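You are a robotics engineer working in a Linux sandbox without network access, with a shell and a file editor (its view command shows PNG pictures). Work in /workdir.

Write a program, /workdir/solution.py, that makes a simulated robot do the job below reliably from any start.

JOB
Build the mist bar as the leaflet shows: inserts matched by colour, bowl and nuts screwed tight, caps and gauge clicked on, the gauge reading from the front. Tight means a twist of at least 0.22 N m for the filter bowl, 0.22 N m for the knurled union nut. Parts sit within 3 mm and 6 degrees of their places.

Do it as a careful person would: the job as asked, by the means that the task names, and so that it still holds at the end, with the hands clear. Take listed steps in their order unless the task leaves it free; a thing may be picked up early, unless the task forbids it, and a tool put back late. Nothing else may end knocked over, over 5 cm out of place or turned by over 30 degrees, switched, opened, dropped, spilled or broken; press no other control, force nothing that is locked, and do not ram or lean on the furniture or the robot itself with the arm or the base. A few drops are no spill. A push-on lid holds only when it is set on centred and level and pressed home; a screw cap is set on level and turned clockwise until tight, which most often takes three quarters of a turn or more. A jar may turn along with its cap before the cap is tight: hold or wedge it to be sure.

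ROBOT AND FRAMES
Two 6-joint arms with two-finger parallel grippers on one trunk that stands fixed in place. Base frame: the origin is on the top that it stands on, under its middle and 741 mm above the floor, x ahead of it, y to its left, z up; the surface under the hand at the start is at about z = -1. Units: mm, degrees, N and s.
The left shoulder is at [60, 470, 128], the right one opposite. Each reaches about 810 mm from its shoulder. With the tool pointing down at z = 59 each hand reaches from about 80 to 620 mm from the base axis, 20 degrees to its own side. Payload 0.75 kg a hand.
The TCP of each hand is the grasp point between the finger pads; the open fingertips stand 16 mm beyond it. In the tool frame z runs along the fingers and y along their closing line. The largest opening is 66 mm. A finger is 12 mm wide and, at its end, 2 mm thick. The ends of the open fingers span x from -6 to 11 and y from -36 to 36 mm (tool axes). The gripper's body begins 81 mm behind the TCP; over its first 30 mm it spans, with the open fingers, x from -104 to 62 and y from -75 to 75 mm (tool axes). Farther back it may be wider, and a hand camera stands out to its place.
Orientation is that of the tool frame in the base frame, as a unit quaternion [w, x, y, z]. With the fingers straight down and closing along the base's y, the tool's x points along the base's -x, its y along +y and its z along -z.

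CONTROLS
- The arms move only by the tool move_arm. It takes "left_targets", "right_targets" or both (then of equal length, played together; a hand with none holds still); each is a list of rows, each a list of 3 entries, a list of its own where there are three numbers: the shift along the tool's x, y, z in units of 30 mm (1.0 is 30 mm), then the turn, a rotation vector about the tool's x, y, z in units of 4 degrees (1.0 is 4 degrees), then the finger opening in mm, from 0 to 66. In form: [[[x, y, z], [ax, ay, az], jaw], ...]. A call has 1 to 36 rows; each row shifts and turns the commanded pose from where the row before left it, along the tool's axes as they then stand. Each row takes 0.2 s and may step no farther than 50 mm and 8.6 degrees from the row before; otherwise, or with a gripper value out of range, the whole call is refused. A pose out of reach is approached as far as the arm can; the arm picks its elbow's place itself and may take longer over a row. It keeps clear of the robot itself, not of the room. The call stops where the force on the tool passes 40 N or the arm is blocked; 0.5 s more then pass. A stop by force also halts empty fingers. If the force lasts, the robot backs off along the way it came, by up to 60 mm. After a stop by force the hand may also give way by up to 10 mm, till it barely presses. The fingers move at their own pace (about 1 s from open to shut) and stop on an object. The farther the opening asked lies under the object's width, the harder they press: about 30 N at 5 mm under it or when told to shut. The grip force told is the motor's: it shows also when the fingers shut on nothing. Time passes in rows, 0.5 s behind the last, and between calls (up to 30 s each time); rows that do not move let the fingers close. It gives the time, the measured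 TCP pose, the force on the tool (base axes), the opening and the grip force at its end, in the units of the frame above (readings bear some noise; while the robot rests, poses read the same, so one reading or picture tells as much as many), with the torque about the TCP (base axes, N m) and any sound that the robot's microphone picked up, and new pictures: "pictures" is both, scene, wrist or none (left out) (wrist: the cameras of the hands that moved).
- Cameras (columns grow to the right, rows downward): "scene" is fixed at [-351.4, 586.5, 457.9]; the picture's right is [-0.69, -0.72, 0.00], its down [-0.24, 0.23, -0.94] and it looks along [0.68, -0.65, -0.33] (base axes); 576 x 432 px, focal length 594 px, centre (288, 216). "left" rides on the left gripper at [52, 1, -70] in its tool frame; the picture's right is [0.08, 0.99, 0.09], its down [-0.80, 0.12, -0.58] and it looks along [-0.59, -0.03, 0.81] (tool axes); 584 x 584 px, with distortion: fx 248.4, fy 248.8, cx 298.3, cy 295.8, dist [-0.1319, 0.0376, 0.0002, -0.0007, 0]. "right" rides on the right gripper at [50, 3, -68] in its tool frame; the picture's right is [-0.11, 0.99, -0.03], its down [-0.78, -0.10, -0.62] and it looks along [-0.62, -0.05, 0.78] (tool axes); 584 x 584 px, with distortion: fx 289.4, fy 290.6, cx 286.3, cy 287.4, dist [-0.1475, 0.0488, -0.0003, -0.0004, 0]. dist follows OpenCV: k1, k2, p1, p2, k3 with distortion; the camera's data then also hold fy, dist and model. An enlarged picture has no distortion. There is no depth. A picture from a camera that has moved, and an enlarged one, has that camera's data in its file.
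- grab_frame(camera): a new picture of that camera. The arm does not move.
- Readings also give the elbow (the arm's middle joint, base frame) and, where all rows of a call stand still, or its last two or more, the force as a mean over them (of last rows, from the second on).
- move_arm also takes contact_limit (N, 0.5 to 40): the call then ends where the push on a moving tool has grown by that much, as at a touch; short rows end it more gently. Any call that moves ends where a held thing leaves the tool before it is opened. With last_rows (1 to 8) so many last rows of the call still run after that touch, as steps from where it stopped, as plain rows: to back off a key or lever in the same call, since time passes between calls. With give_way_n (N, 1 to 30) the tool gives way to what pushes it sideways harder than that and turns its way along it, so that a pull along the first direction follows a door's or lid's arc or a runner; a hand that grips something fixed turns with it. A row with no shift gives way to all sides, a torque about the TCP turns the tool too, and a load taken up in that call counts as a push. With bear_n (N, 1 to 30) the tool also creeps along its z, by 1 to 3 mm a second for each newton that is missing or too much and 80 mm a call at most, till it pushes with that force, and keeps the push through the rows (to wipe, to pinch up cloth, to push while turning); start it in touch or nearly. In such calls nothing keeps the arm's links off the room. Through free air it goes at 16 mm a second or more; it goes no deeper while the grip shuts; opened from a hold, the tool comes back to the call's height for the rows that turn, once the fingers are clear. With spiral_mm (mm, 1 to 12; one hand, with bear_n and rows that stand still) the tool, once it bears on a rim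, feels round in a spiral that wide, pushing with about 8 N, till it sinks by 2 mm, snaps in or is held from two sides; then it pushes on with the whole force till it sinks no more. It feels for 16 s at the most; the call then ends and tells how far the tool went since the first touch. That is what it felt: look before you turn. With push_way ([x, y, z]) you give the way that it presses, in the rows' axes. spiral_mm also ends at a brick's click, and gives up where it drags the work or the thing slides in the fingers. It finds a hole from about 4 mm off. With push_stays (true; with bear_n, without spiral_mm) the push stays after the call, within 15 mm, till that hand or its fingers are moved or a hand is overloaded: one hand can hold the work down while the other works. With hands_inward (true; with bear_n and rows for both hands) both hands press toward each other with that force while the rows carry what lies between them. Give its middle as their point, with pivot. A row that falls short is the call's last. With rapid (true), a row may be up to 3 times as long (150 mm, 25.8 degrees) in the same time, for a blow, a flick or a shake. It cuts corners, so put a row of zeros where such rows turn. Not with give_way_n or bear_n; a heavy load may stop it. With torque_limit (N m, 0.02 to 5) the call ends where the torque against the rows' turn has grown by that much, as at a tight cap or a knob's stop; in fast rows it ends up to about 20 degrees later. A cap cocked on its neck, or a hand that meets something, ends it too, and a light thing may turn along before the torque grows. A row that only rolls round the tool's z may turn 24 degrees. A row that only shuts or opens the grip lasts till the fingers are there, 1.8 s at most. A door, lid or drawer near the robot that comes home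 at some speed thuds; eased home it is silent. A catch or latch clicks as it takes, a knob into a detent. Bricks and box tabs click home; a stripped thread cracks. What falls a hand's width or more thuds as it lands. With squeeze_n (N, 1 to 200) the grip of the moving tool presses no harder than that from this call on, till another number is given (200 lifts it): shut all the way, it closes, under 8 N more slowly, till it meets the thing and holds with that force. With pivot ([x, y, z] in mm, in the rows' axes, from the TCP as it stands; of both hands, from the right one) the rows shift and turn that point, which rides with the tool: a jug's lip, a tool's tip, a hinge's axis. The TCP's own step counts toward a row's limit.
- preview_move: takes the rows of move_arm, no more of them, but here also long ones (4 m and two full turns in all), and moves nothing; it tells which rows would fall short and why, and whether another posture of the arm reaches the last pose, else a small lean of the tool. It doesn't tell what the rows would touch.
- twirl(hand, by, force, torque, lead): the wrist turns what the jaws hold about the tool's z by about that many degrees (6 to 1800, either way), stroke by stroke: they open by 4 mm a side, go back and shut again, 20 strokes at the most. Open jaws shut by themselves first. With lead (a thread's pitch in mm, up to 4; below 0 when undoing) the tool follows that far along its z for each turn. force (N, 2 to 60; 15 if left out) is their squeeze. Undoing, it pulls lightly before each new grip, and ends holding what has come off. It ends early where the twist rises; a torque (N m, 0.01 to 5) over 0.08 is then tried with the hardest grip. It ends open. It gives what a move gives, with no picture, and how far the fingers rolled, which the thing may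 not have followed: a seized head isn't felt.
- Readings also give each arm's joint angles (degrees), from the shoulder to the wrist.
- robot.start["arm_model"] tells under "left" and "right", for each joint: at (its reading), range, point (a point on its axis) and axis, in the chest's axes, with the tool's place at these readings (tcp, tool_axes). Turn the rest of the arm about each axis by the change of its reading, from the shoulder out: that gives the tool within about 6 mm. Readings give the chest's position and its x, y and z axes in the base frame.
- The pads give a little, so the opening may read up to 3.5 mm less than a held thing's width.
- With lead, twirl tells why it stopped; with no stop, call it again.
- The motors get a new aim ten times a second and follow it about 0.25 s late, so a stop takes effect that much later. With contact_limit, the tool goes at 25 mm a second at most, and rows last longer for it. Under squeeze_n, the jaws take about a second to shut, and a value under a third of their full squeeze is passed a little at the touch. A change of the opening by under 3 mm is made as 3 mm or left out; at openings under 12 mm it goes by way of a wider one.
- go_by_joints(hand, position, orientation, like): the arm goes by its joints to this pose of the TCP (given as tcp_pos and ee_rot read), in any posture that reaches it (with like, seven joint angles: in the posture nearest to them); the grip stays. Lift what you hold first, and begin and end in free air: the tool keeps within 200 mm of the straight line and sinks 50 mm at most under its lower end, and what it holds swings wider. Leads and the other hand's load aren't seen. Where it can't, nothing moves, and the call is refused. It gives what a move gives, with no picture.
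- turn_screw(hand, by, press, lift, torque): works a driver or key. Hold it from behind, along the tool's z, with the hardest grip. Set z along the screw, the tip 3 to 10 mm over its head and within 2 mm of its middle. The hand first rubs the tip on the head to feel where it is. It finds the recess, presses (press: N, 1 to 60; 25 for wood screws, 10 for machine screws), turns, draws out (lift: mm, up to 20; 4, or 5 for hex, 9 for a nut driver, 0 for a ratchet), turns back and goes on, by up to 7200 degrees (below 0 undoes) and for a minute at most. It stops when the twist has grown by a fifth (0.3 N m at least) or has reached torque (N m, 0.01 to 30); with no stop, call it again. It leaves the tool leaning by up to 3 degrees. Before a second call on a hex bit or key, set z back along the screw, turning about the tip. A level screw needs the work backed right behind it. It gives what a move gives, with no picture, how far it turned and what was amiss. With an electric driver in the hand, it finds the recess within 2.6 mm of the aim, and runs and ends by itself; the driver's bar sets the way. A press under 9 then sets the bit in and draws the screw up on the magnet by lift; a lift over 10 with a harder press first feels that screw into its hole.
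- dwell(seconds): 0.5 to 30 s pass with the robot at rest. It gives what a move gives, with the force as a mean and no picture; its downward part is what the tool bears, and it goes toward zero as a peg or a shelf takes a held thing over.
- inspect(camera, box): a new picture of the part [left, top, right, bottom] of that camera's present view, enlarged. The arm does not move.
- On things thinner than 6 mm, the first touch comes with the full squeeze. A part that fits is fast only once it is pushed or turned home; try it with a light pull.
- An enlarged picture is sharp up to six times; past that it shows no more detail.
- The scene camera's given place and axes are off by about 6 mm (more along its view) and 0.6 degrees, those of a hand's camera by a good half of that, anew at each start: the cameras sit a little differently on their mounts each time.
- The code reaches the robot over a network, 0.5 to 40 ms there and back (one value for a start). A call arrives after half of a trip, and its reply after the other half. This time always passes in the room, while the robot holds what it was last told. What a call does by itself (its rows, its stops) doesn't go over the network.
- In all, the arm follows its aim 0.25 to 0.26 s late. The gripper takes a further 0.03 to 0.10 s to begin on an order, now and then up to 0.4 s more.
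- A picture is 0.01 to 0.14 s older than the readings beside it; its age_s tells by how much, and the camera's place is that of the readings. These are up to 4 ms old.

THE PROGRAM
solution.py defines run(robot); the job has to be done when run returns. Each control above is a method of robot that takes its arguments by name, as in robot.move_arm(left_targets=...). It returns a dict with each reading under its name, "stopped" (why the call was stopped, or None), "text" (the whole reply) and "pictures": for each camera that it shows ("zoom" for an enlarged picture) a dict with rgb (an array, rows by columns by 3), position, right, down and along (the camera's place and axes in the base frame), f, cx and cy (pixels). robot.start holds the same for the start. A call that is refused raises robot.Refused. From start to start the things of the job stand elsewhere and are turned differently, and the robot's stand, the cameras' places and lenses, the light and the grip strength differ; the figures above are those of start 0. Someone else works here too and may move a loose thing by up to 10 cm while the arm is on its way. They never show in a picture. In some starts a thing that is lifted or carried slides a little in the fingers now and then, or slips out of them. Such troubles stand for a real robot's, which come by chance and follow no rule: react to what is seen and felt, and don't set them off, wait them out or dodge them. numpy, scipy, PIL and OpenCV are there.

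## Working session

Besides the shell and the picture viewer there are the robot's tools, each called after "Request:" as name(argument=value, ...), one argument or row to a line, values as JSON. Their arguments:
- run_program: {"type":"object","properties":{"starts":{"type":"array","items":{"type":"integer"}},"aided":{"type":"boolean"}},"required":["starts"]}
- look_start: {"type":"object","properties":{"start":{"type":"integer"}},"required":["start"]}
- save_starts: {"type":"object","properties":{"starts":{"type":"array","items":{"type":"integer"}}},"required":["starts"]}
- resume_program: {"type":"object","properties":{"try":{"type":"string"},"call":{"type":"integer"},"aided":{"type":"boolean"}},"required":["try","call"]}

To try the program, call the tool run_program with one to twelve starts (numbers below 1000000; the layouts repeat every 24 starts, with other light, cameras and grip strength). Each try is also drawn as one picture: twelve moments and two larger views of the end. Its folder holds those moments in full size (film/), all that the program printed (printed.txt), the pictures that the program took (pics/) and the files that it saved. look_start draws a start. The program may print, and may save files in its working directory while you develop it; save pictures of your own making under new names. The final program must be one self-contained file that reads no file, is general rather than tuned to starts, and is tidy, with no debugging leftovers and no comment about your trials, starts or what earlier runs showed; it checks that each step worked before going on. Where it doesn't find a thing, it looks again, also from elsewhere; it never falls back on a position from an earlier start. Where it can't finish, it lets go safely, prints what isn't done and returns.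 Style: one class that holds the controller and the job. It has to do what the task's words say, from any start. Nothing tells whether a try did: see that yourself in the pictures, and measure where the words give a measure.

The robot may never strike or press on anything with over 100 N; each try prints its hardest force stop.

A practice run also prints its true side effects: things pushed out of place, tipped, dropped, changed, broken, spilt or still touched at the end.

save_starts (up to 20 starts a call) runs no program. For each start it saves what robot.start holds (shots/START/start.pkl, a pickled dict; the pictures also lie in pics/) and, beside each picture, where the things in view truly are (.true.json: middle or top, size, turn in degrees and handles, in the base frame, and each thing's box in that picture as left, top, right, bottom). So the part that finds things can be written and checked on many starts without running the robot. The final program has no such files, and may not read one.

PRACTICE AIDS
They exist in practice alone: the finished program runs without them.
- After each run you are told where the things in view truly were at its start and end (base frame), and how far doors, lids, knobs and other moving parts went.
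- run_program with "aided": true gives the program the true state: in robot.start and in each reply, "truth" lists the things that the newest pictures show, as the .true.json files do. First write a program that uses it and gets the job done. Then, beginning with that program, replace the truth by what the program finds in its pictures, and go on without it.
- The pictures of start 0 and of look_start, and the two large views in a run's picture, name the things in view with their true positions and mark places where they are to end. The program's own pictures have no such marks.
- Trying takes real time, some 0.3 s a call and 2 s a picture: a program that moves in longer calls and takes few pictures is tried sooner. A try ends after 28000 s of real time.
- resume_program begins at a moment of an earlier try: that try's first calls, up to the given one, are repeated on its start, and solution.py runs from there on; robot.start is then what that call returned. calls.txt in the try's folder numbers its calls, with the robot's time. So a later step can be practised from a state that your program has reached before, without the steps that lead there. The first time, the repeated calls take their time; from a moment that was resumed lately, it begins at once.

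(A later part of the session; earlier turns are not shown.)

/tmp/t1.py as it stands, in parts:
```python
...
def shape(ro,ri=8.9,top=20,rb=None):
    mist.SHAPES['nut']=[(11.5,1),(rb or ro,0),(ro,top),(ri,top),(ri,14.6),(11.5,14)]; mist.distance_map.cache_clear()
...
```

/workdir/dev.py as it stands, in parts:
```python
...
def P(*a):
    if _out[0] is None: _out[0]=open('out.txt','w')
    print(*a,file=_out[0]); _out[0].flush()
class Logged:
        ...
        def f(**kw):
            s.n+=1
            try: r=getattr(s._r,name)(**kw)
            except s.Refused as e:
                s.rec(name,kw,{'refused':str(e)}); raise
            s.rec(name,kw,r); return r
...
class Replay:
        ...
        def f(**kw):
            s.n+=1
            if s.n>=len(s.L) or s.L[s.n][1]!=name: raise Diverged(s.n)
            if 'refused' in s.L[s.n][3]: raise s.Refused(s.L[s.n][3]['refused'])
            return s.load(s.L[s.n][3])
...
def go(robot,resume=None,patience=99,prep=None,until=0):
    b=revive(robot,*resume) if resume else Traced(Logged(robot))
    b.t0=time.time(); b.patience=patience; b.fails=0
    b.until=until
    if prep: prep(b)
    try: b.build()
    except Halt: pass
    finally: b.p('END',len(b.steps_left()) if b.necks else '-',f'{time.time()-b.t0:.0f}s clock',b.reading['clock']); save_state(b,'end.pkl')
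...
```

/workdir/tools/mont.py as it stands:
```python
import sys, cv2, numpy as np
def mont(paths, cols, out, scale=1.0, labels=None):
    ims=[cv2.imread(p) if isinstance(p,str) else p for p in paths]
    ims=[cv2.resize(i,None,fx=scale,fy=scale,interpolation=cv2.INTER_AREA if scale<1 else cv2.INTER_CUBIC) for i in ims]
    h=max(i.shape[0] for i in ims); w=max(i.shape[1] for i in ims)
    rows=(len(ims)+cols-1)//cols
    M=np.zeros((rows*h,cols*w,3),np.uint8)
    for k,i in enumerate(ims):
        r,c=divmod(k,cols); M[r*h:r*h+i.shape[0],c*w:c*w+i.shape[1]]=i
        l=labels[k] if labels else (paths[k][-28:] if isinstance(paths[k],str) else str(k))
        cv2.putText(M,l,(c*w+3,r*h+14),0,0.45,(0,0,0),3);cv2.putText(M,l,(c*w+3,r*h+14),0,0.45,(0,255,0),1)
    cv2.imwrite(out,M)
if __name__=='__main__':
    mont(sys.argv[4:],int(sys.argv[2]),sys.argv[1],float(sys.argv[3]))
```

Request:
run_program(
  starts=[100,101,102,103,104,105,106,107],
)

```text
start 100: the program ran to its end; ended at 1390 s after 1066 calls; force stops 0; side effects: none; picture: runs/059_start100/film.png
truly, at the start (base frame, mm): filter seal middle [295.0, 348.0, 23.0], turned 70.0 degrees; filter screen middle [403.0, 73.0, 29.0], turned 36.0 degrees; flow insert middle [205.0, -375.0, 23.0], turned 52.0 degrees; riser tube middle [172.0, 11.0, 34.0], turned 139.0 degrees; flow insert middle [188.0, -248.0, 23.0], turned -51.0 degrees; riser tube middle [155.0, 99.0, 34.0], turned 103.0 degrees; flow insert middle [196.0, -312.0, 23.0], turned 98.0 degrees; riser tube middle [429.0, -363.0, 34.0], turned -172.0 degrees; filter bowl middle [386.0, 396.0, 40.0], turned 147.0 degrees; pressure gauge middle [340.0, 146.0, 17.0], turned -14.0 degrees; knurled union nut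 middle [313.0, -241.0, 18.0], turned 68.0 degrees; mist cap middle [261.0, -229.0, 19.0], turned -62.0 degrees; knurled union nut middle [329.0, -294.0, 18.0], turned 60.0 degrees; mist cap middle [260.0, -302.0, 19.0], turned -4.0 degrees; knurled union nut middle [310.0, -352.0, 18.0], turned 96.0 degrees; mist cap middle [272.0, -371.0, 19.0], turned -135.0 degrees
truly, at the end (base frame, mm): filter seal middle [289.0, 130.0, 55.0], turned 38.0 degrees; filter screen middle [289.0, 131.0, 83.0], turned 31.0 degrees; riser tube middle [255.0, -72.0, 105.0], turned 80.0 degrees; riser tube middle [266.0, -7.0, 105.0], turned 116.0 degrees; riser tube middle [245.0, -137.0, 105.0], turned -130.0 degrees; filter bowl middle [289.0, 130.0, 91.0], turned -64.0 degrees; pressure gauge middle [277.0, 59.0, 73.0], turned -99.0 degrees; knurled union nut middle [255.0, -72.0, 66.0], turned 73.0 degrees; mist cap middle [255.0, -72.0, 143.0], turned 34.0 degrees; knurled union nut middle [266.0, -7.0, 66.0], turned 66.0 degrees; mist cap middle [245.0, -137.0, 143.0], turned 22.0 degrees; knurled union nut middle [245.0, -137.0, 66.0], turned 91.0 degrees; mist cap middle [266.0, -7.0, 143.0], turned -70.0 degrees; filter parts board middle [354.0, 328.0, 13.0], turned -65.0 degrees; outlet parts board middle [286.0, -300.0, 8.0], turned -82.0 degrees
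A bowl is tight at 0.58 N m.
A nut is tight at 0.38 N m.
A nut is tight at 0.41 N m.
A nut is tight at 0.43 N m.
The mist bar is built.

start 101: the program ran to its end; ended at 1573 s after 1227 calls; force stops 0; side effects: none; picture: runs/059_start101/film.png
truly, at the start (base frame, mm): filter seal middle [295.0, 360.0, 17.0], turned -42.0 degrees; filter screen middle [149.0, 5.0, 23.0], turned 124.0 degrees; flow insert middle [207.0, -371.0, 17.0], turned 96.0 degrees; riser tube middle [170.0, 117.0, 28.0], turned 51.0 degrees; flow insert middle [220.0, -264.0, 17.0], turned -30.0 degrees; riser tube middle [339.0, -40.0, 28.0], turned -179.0 degrees; flow insert middle [199.0, -308.0, 17.0], turned 25.0 degrees; filter bowl middle [336.0, 428.0, 27.0], turned -2.0 degrees; pressure gauge middle [412.0, 381.0, 22.0], turned 65.0 degrees; knurled union nut middle [301.0, -231.0, 13.0], turned -57.0 degrees; mist cap middle [255.0, -244.0, 13.0], turned 98.0 degrees; knurled union nut middle [324.0, -305.0, 13.0], turned 121.0 degrees; mist cap middle [259.0, -299.0, 13.0], turned 93.0 degrees; knurled union nut middle [312.0, -359.0, 13.0], turned -57.0 degrees; mist cap middle [252.0, -373.0, 13.0], turned -127.0 degrees; outlet parts board middle [289.0, -297.0, 2.0], turned -83.0 degrees
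truly, at the end (base frame, mm): filter seal middle [255.0, 180.0, 49.0], turned -68.0 degrees; riser tube middle [256.0, 41.0, 99.0], turned 80.0 degrees; riser tube middle [256.0, -25.0, 99.0], turned -157.0 degrees; riser tube middle [257.0, -91.0, 99.0], turned 149.0 degrees; filter bowl middle [255.0, 179.0, 85.0], turned 49.0 degrees; pressure gauge middle [256.0, 107.0, 67.0], turned -89.0 degrees; knurled union nut middle [257.0, -25.0, 60.0], turned 113.0 degrees; knurled union nut middle [256.0, 41.0, 60.0], turned 99.0 degrees; knurled union nut middle [257.0, -91.0, 60.0], turned -2.0 degrees; filter parts board middle [357.0, 357.0, 7.0], turned -48.0 degrees; outlet parts board middle [289.0, -297.0, 2.0], turned -83.0 degrees; thumb nut middle [230.0, 824.0, 103.0], turned -90.0 degrees
A bowl is tight at 0.84 N m.
A nut is tight at 0.49 N m.
A nut is tight at 0.39 N m.
A nut is tight at 0.44 N m.
The mist bar is built.

start 102: the program ran to its end; ended at 1602 s after 1297 calls; force stops 0; side effects: none; picture: runs/059_start102/film.png
truly, at the start (base frame, mm): filter seal middle [215.0, 345.0, 14.0], turned -40.0 degrees; filter screen middle [433.0, 72.0, 19.0], turned 25.0 degrees; flow insert middle [64.0, -228.0, 14.0], turned -179.0 degrees; riser tube middle [440.0, 16.0, 24.0], turned 151.0 degrees; flow insert middle [130.0, -132.0, 14.0], turned -1.0 degrees; riser tube middle [280.0, -407.0, 24.0], turned 39.0 degrees; flow insert middle [97.0, -180.0, 14.0], turned 125.0 degrees; riser tube middle [395.0, -242.0, 24.0], turned -71.0 degrees; filter bowl middle [288.0, 466.0, 20.0], turned 66.0 degrees; pressure gauge middle [352.0, 269.0, 9.0], turned -81.0 degrees; knurled union nut middle [232.0, -198.0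, 10.0], turned 154.0 degrees; mist cap middle [172.0, -167.0, 10.0], turned 140.0 degrees; knurled union nut middle [182.0, -255.0, 10.0], turned 37.0 degrees; mist cap middle [155.0, -204.0, 10.0], turned 51.0 degrees; knurled union nut middle [147.0, -290.0, 10.0], turned -75.0 degrees; mist cap middle [124.0, -262.0, 10.0], turned -33.0 degrees
truly, at the end (base frame, mm): filter seal middle [278.0, 143.0, 43.0], turned -40.0 degrees; filter screen middle [278.0, 143.0, 68.0], turned 12.0 degrees; riser tube middle [267.0, 18.0, 88.0], turned -44.0 degrees; riser tube middle [258.0, -100.0, 88.0], turned 65.0 degrees; riser tube middle [263.0, -42.0, 88.0], turned -63.0 degrees; filter bowl middle [278.0, 143.0, 75.0], turned 11.0 degrees; pressure gauge middle [272.0, 78.0, 59.0], turned -94.0 degrees; knurled union nut middle [258.0, -101.0, 53.0], turned -14.0 degrees; mist cap middle [267.0, 18.0, 122.0], turned 82.0 degrees; knurled union nut middle [263.0, -41.0, 53.0], turned -144.0 degrees; mist cap middle [263.0, -42.0, 122.0], turned 52.0 degrees; knurled union nut middle [268.0, 18.0, 53.0], turned 20.0 degrees; mist cap middle [258.0, -100.0, 122.0], turned -42.0 degrees; filter parts board middle [271.0, 342.0, 5.0], turned -50.0 degrees; outlet parts board middle [165.0, -227.0, 1.0], turned -125.0 degrees
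Setback: the bowl isn't where it was seen
A bowl is tight at 0.48 N m.
A nut is tight at 0.50 N m.
A nut is tight at 0.38 N m.
A nut is tight at 0.42 N m.
The mist bar is built.

start 103: the program ran to its end; ended at 2131 s after 1538 calls; force stops 0; side effects: none; picture: runs/059_start103/film.png
truly, at the start (base frame, mm): filter seal middle [232.0, 440.0, 23.0], turned -88.0 degrees; filter screen middle [123.0, 130.0, 28.0], turned 130.0 degrees; flow insert middle [62.0, -212.0, 23.0], turned -56.0 degrees; riser tube middle [387.0, -180.0, 33.0], turned 7.0 degrees; flow insert middle [119.0, -109.0, 23.0], turned -173.0 degrees; riser tube middle [319.0, -6.0, 33.0], turned -88.0 degrees; flow insert middle [90.0, -160.0, 23.0], turned -146.0 degrees; riser tube middle [178.0, -379.0, 33.0], turned 179.0 degrees; filter bowl middle [317.0, 418.0, 32.0], turned 92.0 degrees; pressure gauge middle [331.0, 281.0, 18.0], turned 14.0 degrees; knurled union nut middle [238.0, -158.0, 19.0], turned 111.0 degrees; mist cap middle [164.0, -147.0, 19.0], turned 2.0 degrees; knurled union nut middle [186.0, -207.0, 19.0], turned 158.0 degrees; mist cap middle [128.0, -189.0, 19.0], turned -56.0 degrees; knurled union nut middle [163.0, -276.0, 19.0], turned -99.0 degrees; mist cap middle [111.0, -251.0, 19.0], turned 80.0 degrees
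truly, at the end (base frame, mm): filter seal middle [191.0, 190.0, 52.0], turned -108.0 degrees; riser tube middle [187.0, 2.0, 98.0], turned 27.0 degrees; riser tube middle [187.0, 63.0, 98.0], turned -114.0 degrees; riser tube middle [185.0, -59.0, 98.0], turned -153.0 degrees; filter bowl middle [191.0, 190.0, 85.0], turned 121.0 degrees; pressure gauge middle [418.0, 279.0, 18.0], turned 164.0 degrees; knurled union nut middle [188.0, 63.0, 63.0], turned -50.0 degrees; mist cap middle [185.0, -59.0, 133.0], turned 26.0 degrees; knurled union nut middle [185.0, -59.0, 63.0], turned 136.0 degrees; mist cap middle [187.0, 2.0, 133.0], turned -62.0 degrees; knurled union nut middle [187.0, 2.0, 63.0], turned -103.0 degrees; mist cap middle [187.0, 63.0, 133.0], turned -36.0 degrees; filter parts board middle [275.0, 402.0, 14.0], turned -91.0 degrees
A bowl is tight at 0.45 N m.
A nut is tight at 0.42 N m.
A nut is tight at 0.38 N m.
A nut is tight at 0.38 N m.
Setback: the gauge isn't felt between the fingers
Setback: the gauge can't be taken where it was seen
Setback: the gauge can't be taken where it was seen
Setback: the gauge can't be taken where it was seen
Setback: the gauge can't be taken where it was seen
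Setback: the gauge can't be taken where it was seen
Setback: the gauge can't be taken where it was seen
Setback: the gauge can't be taken where it was seen
Given up: the gauge can't be taken where it was seen. Not fitted: gauge.

start 104: the program ran to its end; ended at 1670 s after 1299 calls; force stops 0; side effects: none; picture: runs/059_start104/film.png
truly, at the start (base frame, mm): filter seal middle [299.0, 279.0, 22.0], turned -73.0 degrees; filter screen middle [22.0, 155.0, 28.0], turned -39.0 degrees; flow insert middle [171.0, -364.0, 22.0], turned 145.0 degrees; riser tube middle [384.0, 32.0, 33.0], turned -137.0 degrees; flow insert middle [135.0, -251.0, 22.0], turned -126.0 degrees; riser tube middle [100.0, -89.0, 33.0], turned 147.0 degrees; flow insert middle [162.0, -304.0, 22.0], turned 117.0 degrees; riser tube middle [394.0, -327.0, 33.0], turned -133.0 degrees; filter bowl middle [440.0, 415.0, 22.0], turned 109.0 degrees; pressure gauge middle [388.0, 201.0, 35.0], turned 74.0 degrees; knurled union nut middle [281.0, -233.0, 17.0], turned 166.0 degrees; mist cap middle [199.0, -237.0, 18.0], turned -116.0 degrees; knurled union nut middle [267.0, -290.0, 17.0], turned -74.0 degrees; mist cap middle [225.0, -294.0, 18.0], turned -27.0 degrees; knurled union nut middle [280.0, -349.0, 17.0], turned -82.0 degrees; mist cap middle [218.0, -360.0, 18.0], turned -26.0 degrees
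truly, at the end (base frame, mm): filter seal middle [235.0, 171.0, 52.0], turned -96.0 degrees; riser tube middle [225.0, 38.0, 100.0], turned -151.0 degrees; riser tube middle [219.0, -25.0, 100.0], turned 107.0 degrees; riser tube middle [215.0, -89.0, 100.0], turned -87.0 degrees; filter bowl middle [235.0, 170.0, 87.0], turned 130.0 degrees; pressure gauge middle [229.0, 101.0, 70.0], turned -94.0 degrees; knurled union nut middle [225.0, 38.0, 63.0], turned -75.0 degrees; mist cap middle [215.0, -89.0, 137.0], turned -115.0 degrees; mist cap middle [225.0, 38.0, 137.0], turned -155.0 degrees; knurled union nut middle [220.0, -25.0, 63.0], turned -76.0 degrees; mist cap middle [219.0, -25.0, 137.0], turned 45.0 degrees; outlet parts board middle [247.0, -290.0, 8.0], turned -81.0 degrees; filter parts board middle [344.0, 241.0, 12.0], turned -86.0 degrees
Setback: the bowl isn't where it was seen
A bowl is tight at 0.91 N m.
A nut is tight at 0.52 N m.
A nut is tight at 0.46 N m.
A nut is tight at 0.45 N m.
The mist bar is built.

start 105: the program ran to its end; ended at 1405 s after 1113 calls; force stops 0; side effects: none; picture: runs/059_start105/film.png
truly, at the start (base frame, mm): filter seal middle [147.0, 302.0, 20.0], turned 91.0 degrees; filter screen middle [355.0, 233.0, 26.0], turned -75.0 degrees; flow insert middle [205.0, -365.0, 20.0], turned 113.0 degrees; riser tube middle [169.0, -201.0, 32.0], turned -129.0 degrees; flow insert middle [215.0, -242.0, 20.0], turned -125.0 degrees; riser tube middle [346.0, 99.0, 32.0], turned 113.0 degrees; flow insert middle [222.0, -328.0, 20.0], turned -165.0 degrees; riser tube middle [112.0, -320.0, 32.0], turned -49.0 degrees; filter bowl middle [240.0, 301.0, 30.0], turned 88.0 degrees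; pressure gauge middle [262.0, 217.0, 25.0], turned -156.0 degrees; knurled union nut middle [316.0, -249.0, 16.0], turned -16.0 degrees; mist cap middle [265.0, -251.0, 17.0], turned -51.0 degrees; knurled union nut middle [310.0, -300.0, 16.0], turned -59.0 degrees; mist cap middle [270.0, -309.0, 17.0], turned 145.0 degrees; knurled union nut middle [311.0, -382.0, 16.0], turned 130.0 degrees; mist cap middle [266.0, -370.0, 17.0], turned 47.0 degrees
truly, at the end (base frame, mm): filter seal middle [230.0, 99.0, 51.0], turned 125.0 degrees; filter screen middle [229.0, 100.0, 78.0], turned -98.0 degrees; riser tube middle [238.0, -97.0, 99.0], turned -140.0 degrees; flow insert middle [238.0, -97.0, 63.0], turned -123.0 degrees; riser tube middle [235.0, -33.0, 99.0], turned 103.0 degrees; riser tube middle [241.0, -160.0, 99.0], turned -91.0 degrees; filter bowl middle [229.0, 99.0, 86.0], turned 180.0 degrees; pressure gauge middle [233.0, 30.0, 68.0], turned -87.0 degrees; knurled union nut middle [235.0, -33.0, 62.0], turned -20.0 degrees; mist cap middle [235.0, -33.0, 135.0], turned -32.0 degrees; knurled union nut middle [238.0, -97.0, 62.0], turned -63.0 degrees; mist cap middle [238.0, -97.0, 135.0], turned 173.0 degrees; knurled union nut middle [241.0, -160.0, 62.0], turned 138.0 degrees; mist cap middle [241.0, -160.0, 135.0], turned 83.0 degrees; outlet parts board middle [297.0, -311.0, 6.0], turned -95.0 degrees; thumb nut middle [181.0, 751.0, 102.0], turned -88.0 degrees
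A bowl is tight at 0.45 N m.
A nut is tight at 0.42 N m.
A nut is tight at 0.38 N m.
A nut is tight at 0.40 N m.
The mist bar is built.

start 106: the program ran to its end; ended at 1641 s after 1301 calls; force stops 0; side effects: none; picture: runs/059_start106/film.png
truly, at the start (base frame, mm): filter seal middle [300.0, 444.0, 21.0], turned -105.0 degrees; filter screen middle [337.0, 54.0, 27.0], turned 40.0 degrees; flow insert middle [107.0, -219.0, 21.0], turned 19.0 degrees; riser tube middle [367.0, -265.0, 32.0], turned 112.0 degrees; flow insert middle [129.0, -101.0, 21.0], turned -176.0 degrees; riser tube middle [412.0, -157.0, 32.0], turned 96.0 degrees; flow insert middle [118.0, -160.0, 21.0], turned -35.0 degrees; riser tube middle [428.0, 87.0, 32.0], turned 67.0 degrees; filter bowl middle [388.0, 557.0, 21.0], turned 72.0 degrees; pressure gauge middle [369.0, 347.0, 26.0], turned 170.0 degrees; knurled union nut middle [237.0, -133.0, 17.0], turned -32.0 degrees; mist cap middle [206.0, -97.0, 18.0], turned 13.0 degrees; knurled union nut middle [241.0, -188.0, 17.0], turned -92.0 degrees; mist cap middle [159.0, -177.0, 18.0], turned -18.0 degrees; knurled union nut middle [226.0, -244.0, 17.0], turned 20.0 degrees; mist cap middle [165.0, -228.0, 18.0], turned 144.0 degrees
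truly, at the end (base frame, mm): filter seal middle [243.0, 194.0, 51.0], turned -160.0 degrees; filter screen middle [243.0, 194.0, 77.0], turned 46.0 degrees; riser tube middle [265.0, -59.0, 98.0], turned 138.0 degrees; riser tube middle [260.0, 2.0, 98.0], turned 120.0 degrees; riser tube middle [254.0, 64.0, 98.0], turned 49.0 degrees; filter bowl middle [243.0, 194.0, 85.0], turned -71.0 degrees; pressure gauge middle [249.0, 126.0, 68.0], turned -85.0 degrees; knurled union nut middle [254.0, 64.0, 62.0], turned -160.0 degrees; mist cap middle [260.0, 2.0, 134.0], turned -116.0 degrees; knurled union nut middle [265.0, -59.0, 62.0], turned 100.0 degrees; mist cap middle [254.0, 64.0, 134.0], turned -31.0 degrees; knurled union nut middle [260.0, 3.0, 62.0], turned -123.0 degrees; mist cap middle [265.0, -59.0, 134.0], turned -155.0 degrees; filter parts board middle [345.0, 406.0, 12.0], turned -88.0 degrees
A bowl is tight at 0.85 N m.
A nut is tight at 0.44 N m.
A nut is tight at 0.38 N m.
A nut is tight at 0.38 N m.
Setback: the cap isn't where it was seen
The mist bar is built.

start 107: the program ran to its end; ended at 1414 s after 1124 calls; force stops 0; side effects: none; picture: runs/059_start107/film.png
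truly, at the start (base frame, mm): filter seal middle [112.0, -290.0, 18.0], turned -67.0 degrees; filter screen middle [-63.0, -185.0, 25.0], turned 110.0 degrees; flow insert middle [590.0, 179.0, 18.0], turned -178.0 degrees; riser tube middle [369.0, 490.0, 30.0], turned 118.0 degrees; flow insert middle [516.0, 105.0, 18.0], turned 97.0 degrees; riser tube middle [295.0, 55.0, 30.0], turned -102.0 degrees; flow insert middle [553.0, 154.0, 18.0], turned 132.0 degrees; riser tube middle [201.0, 150.0, 30.0], turned -131.0 degrees; filter bowl middle [43.0, -248.0, 35.0], turned -47.0 degrees; pressure gauge middle [86.0, -174.0, 32.0], turned 47.0 degrees; knurled union nut middle [423.0, 181.0, 14.0], turned 107.0 degrees; mist cap middle [483.0, 142.0, 15.0], turned -22.0 degrees; knurled union nut middle [476.0, 215.0, 14.0], turned -19.0 degrees; mist cap middle [512.0, 196.0, 15.0], turned -106.0 degrees; knurled union nut middle [489.0, 264.0, 14.0], turned -11.0 degrees; mist cap middle [544.0, 239.0, 15.0], turned 145.0 degrees
truly, at the end (base frame, mm): filter seal middle [137.0, -37.0, 49.0], turned -36.0 degrees; riser tube middle [303.0, 162.0, 97.0], turned 56.0 degrees; flow insert middle [262.0, 113.0, 61.0], turned -91.0 degrees; riser tube middle [222.0, 64.0, 97.0], turned -114.0 degrees; flow insert middle [303.0, 162.0, 61.0], turned 114.0 degrees; riser tube middle [262.0, 113.0, 97.0], turned -149.0 degrees; filter bowl middle [137.0, -38.0, 84.0], turned 58.0 degrees; pressure gauge middle [181.0, 16.0, 66.0], turned 51.0 degrees; knurled union nut middle [222.0, 64.0, 60.0], turned 3.0 degrees; mist cap middle [222.0, 64.0, 133.0], turned 22.0 degrees; knurled union nut middle [262.0, 113.0, 60.0], turned -115.0 degrees; mist cap middle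 [262.0, 113.0, 133.0], turned -131.0 degrees; knurled union nut middle [302.0, 162.0, 60.0], turned -110.0 degrees; mist cap middle [303.0, 162.0, 133.0], turned 110.0 degrees
A bowl is tight at 0.84 N m.
A nut is tight at 0.39 N m.
A nut is tight at 0.41 N m.
A nut is tight at 0.39 N m.
The mist bar is built.
```

```bash
cd /workdir; cat tools/tent.py | head -30; ls runs/059_start103; python3 - <<'E'
import cv2,numpy as np,glob
ims=[cv2.imread(f'/workdir/runs/059_start{s}/film.png') for s in (101,103)]
print(ims[0].shape)
h=ims[0].shape[0]
cv2.imwrite('/workdir/viz/m.png',np.vstack([im[int(h*.58):] for im in ims]))
E
```

```text
"""tent.py run... : modelled leaflet on the first scene picture, and the last film frame"""
import sys; sys.path.insert(0,'/workdir'); sys.path.insert(0,'/workdir/tools')
from dev import *
from mont import mont
ims=[];lab=[]
for run in [r for a in sys.argv[2:] for r in sorted(glob.glob(f'/workdir/runs/{a}' if '_' in a else f'/workdir/runs/{a}_*'))]:
    fl=sorted(glob.glob(run+'/film/*.png'))
    if 'm' in sys.argv[1] and os.path.exists(run+'/end.pkl'):
        b=MistBarBuilder.__new__(MistBarBuilder); load_state(b,run+'/end.pkl'); p=readlog(run)[0][3]['pictures']['scene']; im=cv2.imread(p['file'])
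        v=Record(pose=frame(np.array([p['right'],p['down'],p['along']]).T,p['position']),focal=p['f'],centre=np.array([p['cx'],p['cy']]))
        T=b.fixtures[0].reshape(32,48,3)
        for line in (T[0,:24],T[0,24:],T[-1,:24],T[-1,24:],T[:,0],T[:,23],T[:,24]): cv2.polylines(im,[project(v,line).astype(np.int32)],False,(0,255,0),1)
        ims.append(im); lab.append(run[-7:])
    if 'd' in sys.argv[1]:
        a,c=cv2.imread(fl[0],0),cv2.imread(fl[-1],0); ims.append(cv2.resize(np.dstack([c,c,a]),(432,324),interpolation=cv2.INTER_AREA)); lab.append(run.split('/')[-1])
mont(ims,min(len(ims),3 if 'd' in sys.argv[1] else 2),'/workdir/viz/m.png',1,lab)
calls.txt
film
film.png
pics
printed.txt
solution.py
(1000, 1280, 3)
```

View /workdir/viz/m.png

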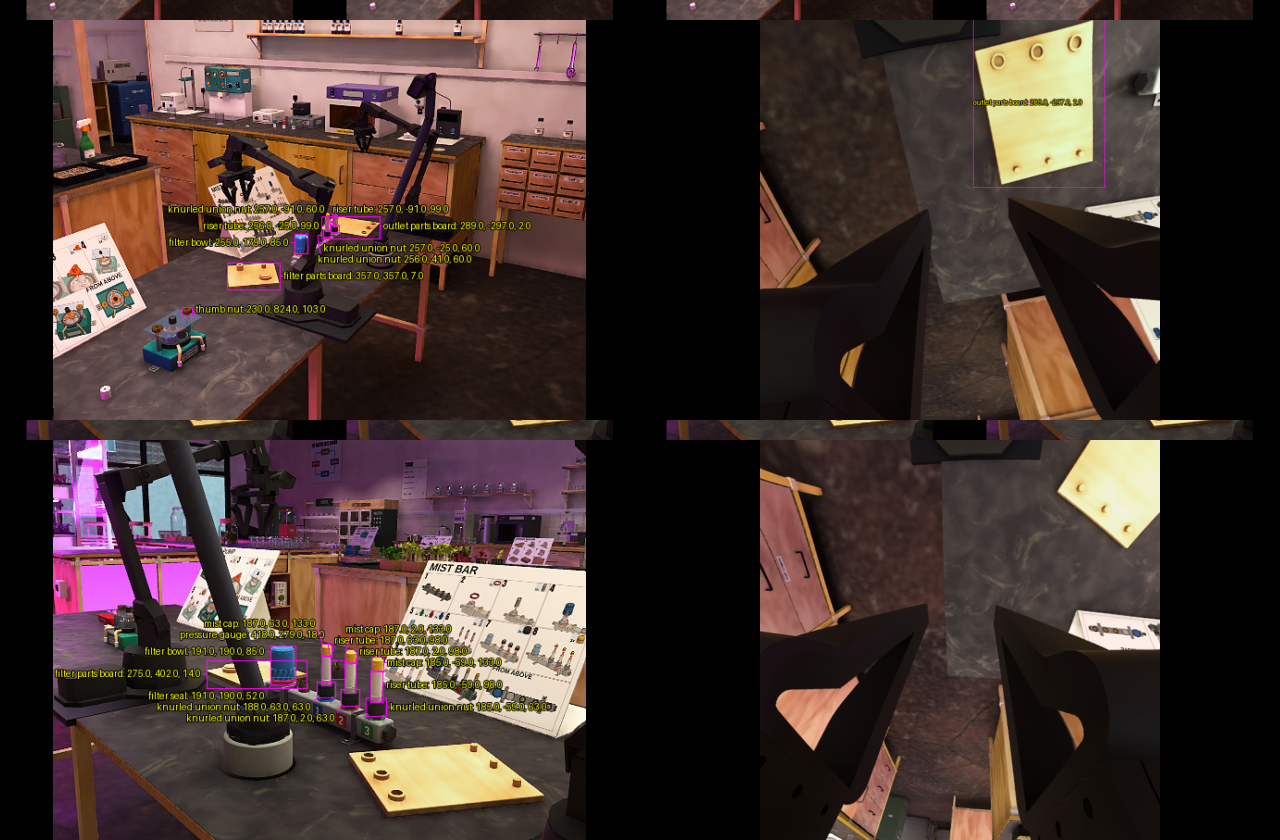

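```bash
cd /workdir && python3 - <<'E'
import sys; sys.path.insert(0,'tools')
import cv2,numpy as np,glob,os
from mont import mont
def L(s): return sorted(glob.glob(f'/workdir/runs/059_start{s}/pics/*zoom.png'),key=lambda x:int(os.path.basename(x).split('_')[0]))
fs=L(103)[-3:]+L(101)[-14:][0:1]+L(101)[-8:-6]
mont([cv2.resize(cv2.imread(f)[::-1,::-1],(400,400),interpolation=cv2.INTER_AREA) for f in fs],3,'viz/m.png',1,[f[-22:] for f in fs])
E
cat > solution.py <<'E'
import sys; sys.path.insert(0,'/workdir')
from dev import *
def run(robot): go(robot,until=16)
E
```

```text
(no output)
```

View /workdir/viz/m.png

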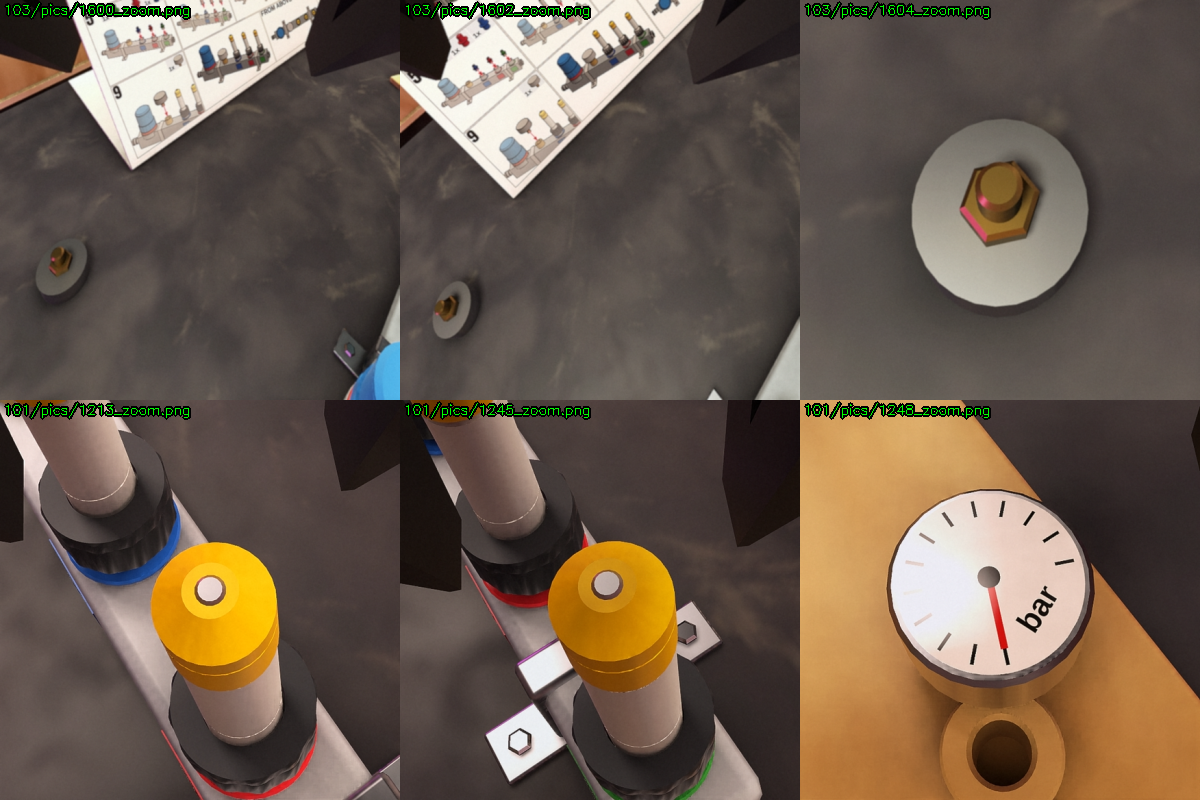

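Request:
run_program(
  starts=[103],
  aided=true,
)

```text
start 103: the program ran to its end; ended at 145 s after 63 calls; force stops 0; side effects: none; picture: runs/060_start103/film.png
truly, at the start (base frame, mm): filter seal middle [232.0, 440.0, 23.0], turned -88.0 degrees; filter screen middle [123.0, 130.0, 28.0], turned 130.0 degrees; flow insert middle [62.0, -212.0, 23.0], turned -56.0 degrees; riser tube middle [387.0, -180.0, 33.0], turned 7.0 degrees; flow insert middle [119.0, -109.0, 23.0], turned -173.0 degrees; riser tube middle [319.0, -6.0, 33.0], turned -88.0 degrees; flow insert middle [90.0, -160.0, 23.0], turned -146.0 degrees; riser tube middle [178.0, -379.0, 33.0], turned 179.0 degrees; filter bowl middle [317.0, 418.0, 32.0], turned 92.0 degrees; pressure gauge middle [331.0, 281.0, 18.0], turned 14.0 degrees; knurled union nut middle [238.0, -158.0, 19.0], turned 111.0 degrees; mist cap middle [164.0, -147.0, 19.0], turned 2.0 degrees; knurled union nut middle [186.0, -207.0, 19.0], turned 158.0 degrees; mist cap middle [128.0, -189.0, 19.0], turned -56.0 degrees; knurled union nut middle [163.0, -276.0, 19.0], turned -99.0 degrees; mist cap middle [111.0, -251.0, 19.0], turned 80.0 degrees
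truly, at the end (base frame, mm): filter seal middle [232.0, 440.0, 23.0], turned -88.0 degrees; filter screen middle [123.0, 130.0, 28.0], turned 130.0 degrees; flow insert middle [62.0, -212.0, 23.0], turned -56.0 degrees; riser tube middle [387.0, -180.0, 33.0], turned 7.0 degrees; flow insert middle [119.0, -109.0, 23.0], turned -173.0 degrees; riser tube middle [319.0, -6.0, 33.0], turned -88.0 degrees; flow insert middle [90.0, -160.0, 23.0], turned -146.0 degrees; riser tube middle [178.0, -379.0, 33.0], turned 179.0 degrees; filter bowl middle [317.0, 418.0, 32.0], turned 92.0 degrees; pressure gauge middle [331.0, 281.0, 18.0], turned 14.0 degrees; knurled union nut middle [238.0, -158.0, 19.0], turned 111.0 degrees; mist cap middle [164.0, -147.0, 19.0], turned 2.0 degrees; knurled union nut middle [186.0, -207.0, 19.0], turned 158.0 degrees; mist cap middle [128.0, -189.0, 19.0], turned -56.0 degrees; knurled union nut middle [163.0, -276.0, 19.0], turned -99.0 degrees; mist cap middle [111.0, -251.0, 19.0], turned 80.0 degrees
```

```bash
cd /workdir && cat runs/060_start103/out.txt; grep -n "inspect" runs/059_start103/calls.txt | tail -75 | awk '{printf $1" "}' | cut -c1-900; echo; tail -3 runs/059_start103/calls.txt | cut -c1-200; python3 - <<'E'
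import sys; sys.path.insert(0,'tools')
import cv2,numpy as np,glob,os
from mont import mont
def L(s): return sorted(glob.glob(f'/workdir/runs/059_start{s}/pics/*zoom.png'),key=lambda x:int(os.path.basename(x).split('_')[0]))
fs=L(103); n=[int(os.path.basename(x).split('_')[0]) for x in fs]
k=max(i for i in range(1,len(n)) if n[i]-n[i-1]>8)
fs=[fs[25]]+fs[k-4:k+7]
mont([cv2.resize(cv2.imread(f)[::-1,::-1],(300,300),interpolation=cv2.INTER_AREA) for f in fs],4,'viz/m.png',1,[f[-14:] for f in fs])
E
```

```text
63   confirm cap 0.61 d -0.3,-0.2,2.4 r -0.1,-0.3 at 162.0,-147.1,6.4 #1 [0.61,0.61,0.60 0.61]
63 stock 16 missing [] ['bowl 314,419,31 t93']
63 survey scale 0.989 table -1.6 necks 188.4,191.3,0.5 183.0,-58.4,0.5 ['blue', 'red', 'green'] 117s
63 END 16 117s clock 144.6
1382:1382 1385:1385 1387:1387 1389:1389 1391:1391 1394:1394 1396:1396 1398:1398 1400:1400 1403:1403 1405:1405 1407:1407 1409:1409 1411:1411 1413:1413 1415:1415 1417:1417 1419:1419 1421:1421 1423:1423 1425:1425 1427:1427 1429:1429 1431:1431 1433:1433 1436:1436 1438:1438 1440:1440 1442:1442 1444:1444 1446:1446 1448:1448 1450:1450 1452:1452 1454:1454 1456:1456 1458:1458 1460:1460 1462:1462 1464:1464 1466:1466 1469:1469 1471:1471 1473:1473 1475:1475 1477:1477 1479:1479 1481:1481 1483:1483 1485:1485 1487:1487 1489:1489 1491:1491 1493:1493 1495:1495 1497:1497 1499:1499 1501:1501 1504:1504 1506:1506 1508:1508 1510:1510 1512:1512 1514:1514 1516:1516 1518:1518 1520:1520 1522:1522 1524:1524 1526:1526 1528:1528 1530:1530 1532:1532 1534:1534 1536:1536 

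1536 2109.0 s inspect
1537 2128.2 s move_arm
1538 2130.7 s move_arm
```

View /workdir/viz/m.png

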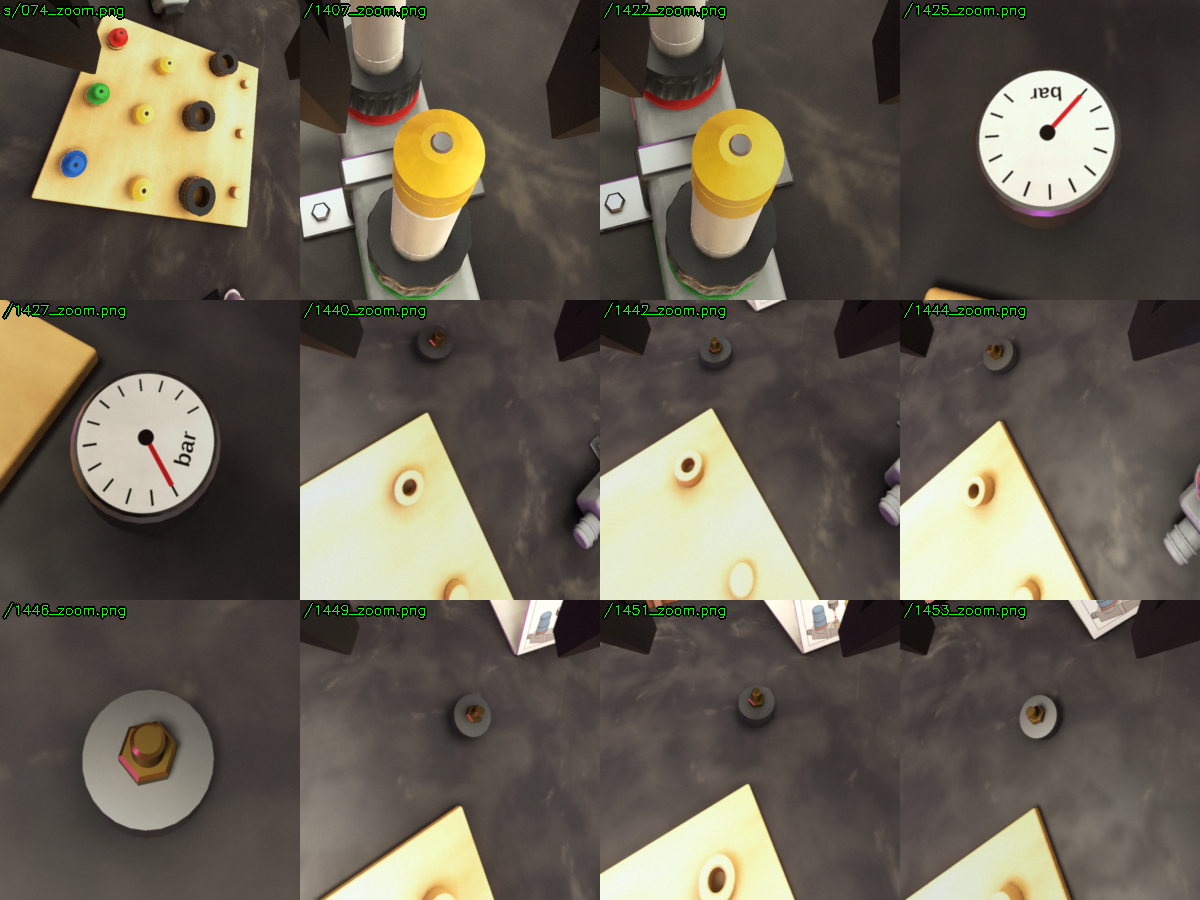

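```bash
cd /workdir && sed -n '1354,1374p' runs/059_start103/calls.txt | tr '\n' ';'; cat > solution.py <<'E'
import sys; sys.path.insert(0,'/workdir')
from dev import *
def run(robot):
    r=robot.start; P({k:v for k,v in r.items() if k.startswith('left') or k in('stopped','heard','clock')})
    g=robot.grab_frame(camera='left'); T=g.get('truth'); T=T if isinstance(T,list) else sum(T.values(),[])
    P([t for t in T if 'gauge' in t['name']])
E
```

```text
1354 1640.2 s move_arm;1355 1641.1 s move_arm;1356 1642.2 s move_arm;1357 1644.1 s move_arm;1358 1645.6 s move_arm;1359 1645.6 s inspect;1360 1650.0 s move_arm;1361 1653.7 s move_arm;1362 1653.7 s inspect;1363 1658.5 s move_arm;1364 1658.5 s inspect;1365 1659.8 s move_arm;1366 1661.5 s move_arm;1367 1662.2 s move_arm;1368 1664.1 s move_arm;1369 1664.8 s move_arm;1370 1665.5 s move_arm;1371 1666.2 s move_arm;1372 1667.8 s move_arm;1373 1669.5 s move_arm;1374 1672.2 s move_arm;
```

```bash
cd /workdir && cat > solution.py <<'E'
import sys; sys.path.insert(0,'/workdir')
from dev import *
def run(robot):
    def show(r):
        P({k[5:]:v for k,v in r.items() if k.startswith('left') and 'elbow' not in k},r.get('stopped'),r.get('heard'))
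        g=robot.grab_frame(camera='left'); T=g.get('truth'); T=T if isinstance(T,list) else sum(T.values(),[])
        P([{k:v for k,v in t.items() if k!='box'} for t in T if 'gauge' in t['name']])
    show(robot.start)
    show(robot.move_arm(left_targets=[[[0,0,0],[0,0,0],0.]],squeeze_n=200))
E
```

```text
(no output)
```

Request:
resume_program(
  try="059_start103",
  call=1371,
  aided=true,
)

```text
start 103: the program ran to its end; ended at 1668 s after 3 calls; force stops 0; side effects: none; picture: runs/061_start103/film.png
truly, at the start (base frame, mm): filter seal middle [232.0, 440.0, 23.0], turned -88.0 degrees; filter screen middle [123.0, 130.0, 28.0], turned 130.0 degrees; flow insert middle [62.0, -212.0, 23.0], turned -56.0 degrees; riser tube middle [387.0, -180.0, 33.0], turned 7.0 degrees; flow insert middle [119.0, -109.0, 23.0], turned -173.0 degrees; riser tube middle [319.0, -6.0, 33.0], turned -88.0 degrees; flow insert middle [90.0, -160.0, 23.0], turned -146.0 degrees; riser tube middle [178.0, -379.0, 33.0], turned 179.0 degrees; filter bowl middle [317.0, 418.0, 32.0], turned 92.0 degrees; pressure gauge middle [331.0, 281.0, 18.0], turned 14.0 degrees; knurled union nut middle [238.0, -158.0, 19.0], turned 111.0 degrees; mist cap middle [164.0, -147.0, 19.0], turned 2.0 degrees; knurled union nut middle [186.0, -207.0, 19.0], turned 158.0 degrees; mist cap middle [128.0, -189.0, 19.0], turned -56.0 degrees; knurled union nut middle [163.0, -276.0, 19.0], turned -99.0 degrees; mist cap middle [111.0, -251.0, 19.0], turned 80.0 degrees
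truly, at the end (base frame, mm): filter seal middle [191.0, 190.0, 52.0], turned -108.0 degrees; riser tube middle [187.0, 2.0, 98.0], turned 27.0 degrees; riser tube middle [187.0, 63.0, 98.0], turned -114.0 degrees; riser tube middle [185.0, -59.0, 98.0], turned -153.0 degrees; filter bowl middle [191.0, 190.0, 85.0], turned 121.0 degrees; pressure gauge middle [418.0, 279.0, 18.0], turned 164.0 degrees; knurled union nut middle [188.0, 63.0, 63.0], turned -50.0 degrees; mist cap middle [185.0, -59.0, 133.0], turned 26.0 degrees; knurled union nut middle [185.0, -59.0, 63.0], turned 136.0 degrees; mist cap middle [187.0, 2.0, 133.0], turned -62.0 degrees; knurled union nut middle [187.0, 2.0, 63.0], turned -103.0 degrees; mist cap middle [187.0, 63.0, 133.0], turned -36.0 degrees; filter parts board middle [275.0, 402.0, 14.0], turned -91.0 degrees; leaflet middle [541.0, -31.0, 133.0], turned -94.0 degrees
```

```bash
cd /workdir && cat runs/061_start103/out.txt; python3 - <<'E'
import cv2,numpy as np,glob
fs=sorted(glob.glob('/workdir/runs/061_start103/pics/*left.png')); print(fs)
cv2.imwrite('/workdir/viz/m.png',np.hstack([cv2.imread(f)[::-1,::-1] for f in fs[-2:]]))
E
```

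```text
{'tcp_pos': [333.5, 281.2, 39.6], 'ee_rot': [0.008, -0.256, 0.967, -0.008], 'force': [-4.1, 3.3, 1.2], 'wrist_torque': [-0.09, -0.16, -0.07], 'opening': 61.0, 'gripper_force': 0.0, 'joint angles': [34.6, 5.7, 0.0, 121.5, 0.0, 51.6, 64.3], "joints allow a turn about the tool's z of": [240.0, -110.0]} None None
[{'name': 'pressure gauge', 'centre': [418.0, 279.0, 18.0], 'size': [39.0, 39.0, 37.0], 'yaw': 164.0, 'tilt': 180, 'foot_top_z': [-1.0, 36.0]}]
{'tcp_pos': [333.3, 280.8, 39.6], 'ee_rot': [0.008, -0.256, 0.967, -0.008], 'force': [-5.2, 2.7, 0.7], 'mean force': [-3.71, 3.02, 0.1], 'wrist_torque': [-0.03, -0.11, -0.02], 'opening': 0.0, 'gripper_force': 15.7, 'joint angles': [34.7, 5.7, 0.0, 121.5, 0.0, 51.6, 64.3], "joints allow a turn about the tool's z of": [240.0, -110.0]} None None
[{'name': 'pressure gauge', 'centre': [418.0, 279.0, 18.0], 'size': [39.0, 39.0, 37.0], 'yaw': 164.0, 'tilt': 180, 'foot_top_z': [-1.0, 36.0]}]
['/workdir/runs/061_start103/pics/1437_left.png', '/workdir/runs/061_start103/pics/1439_left.png']
```

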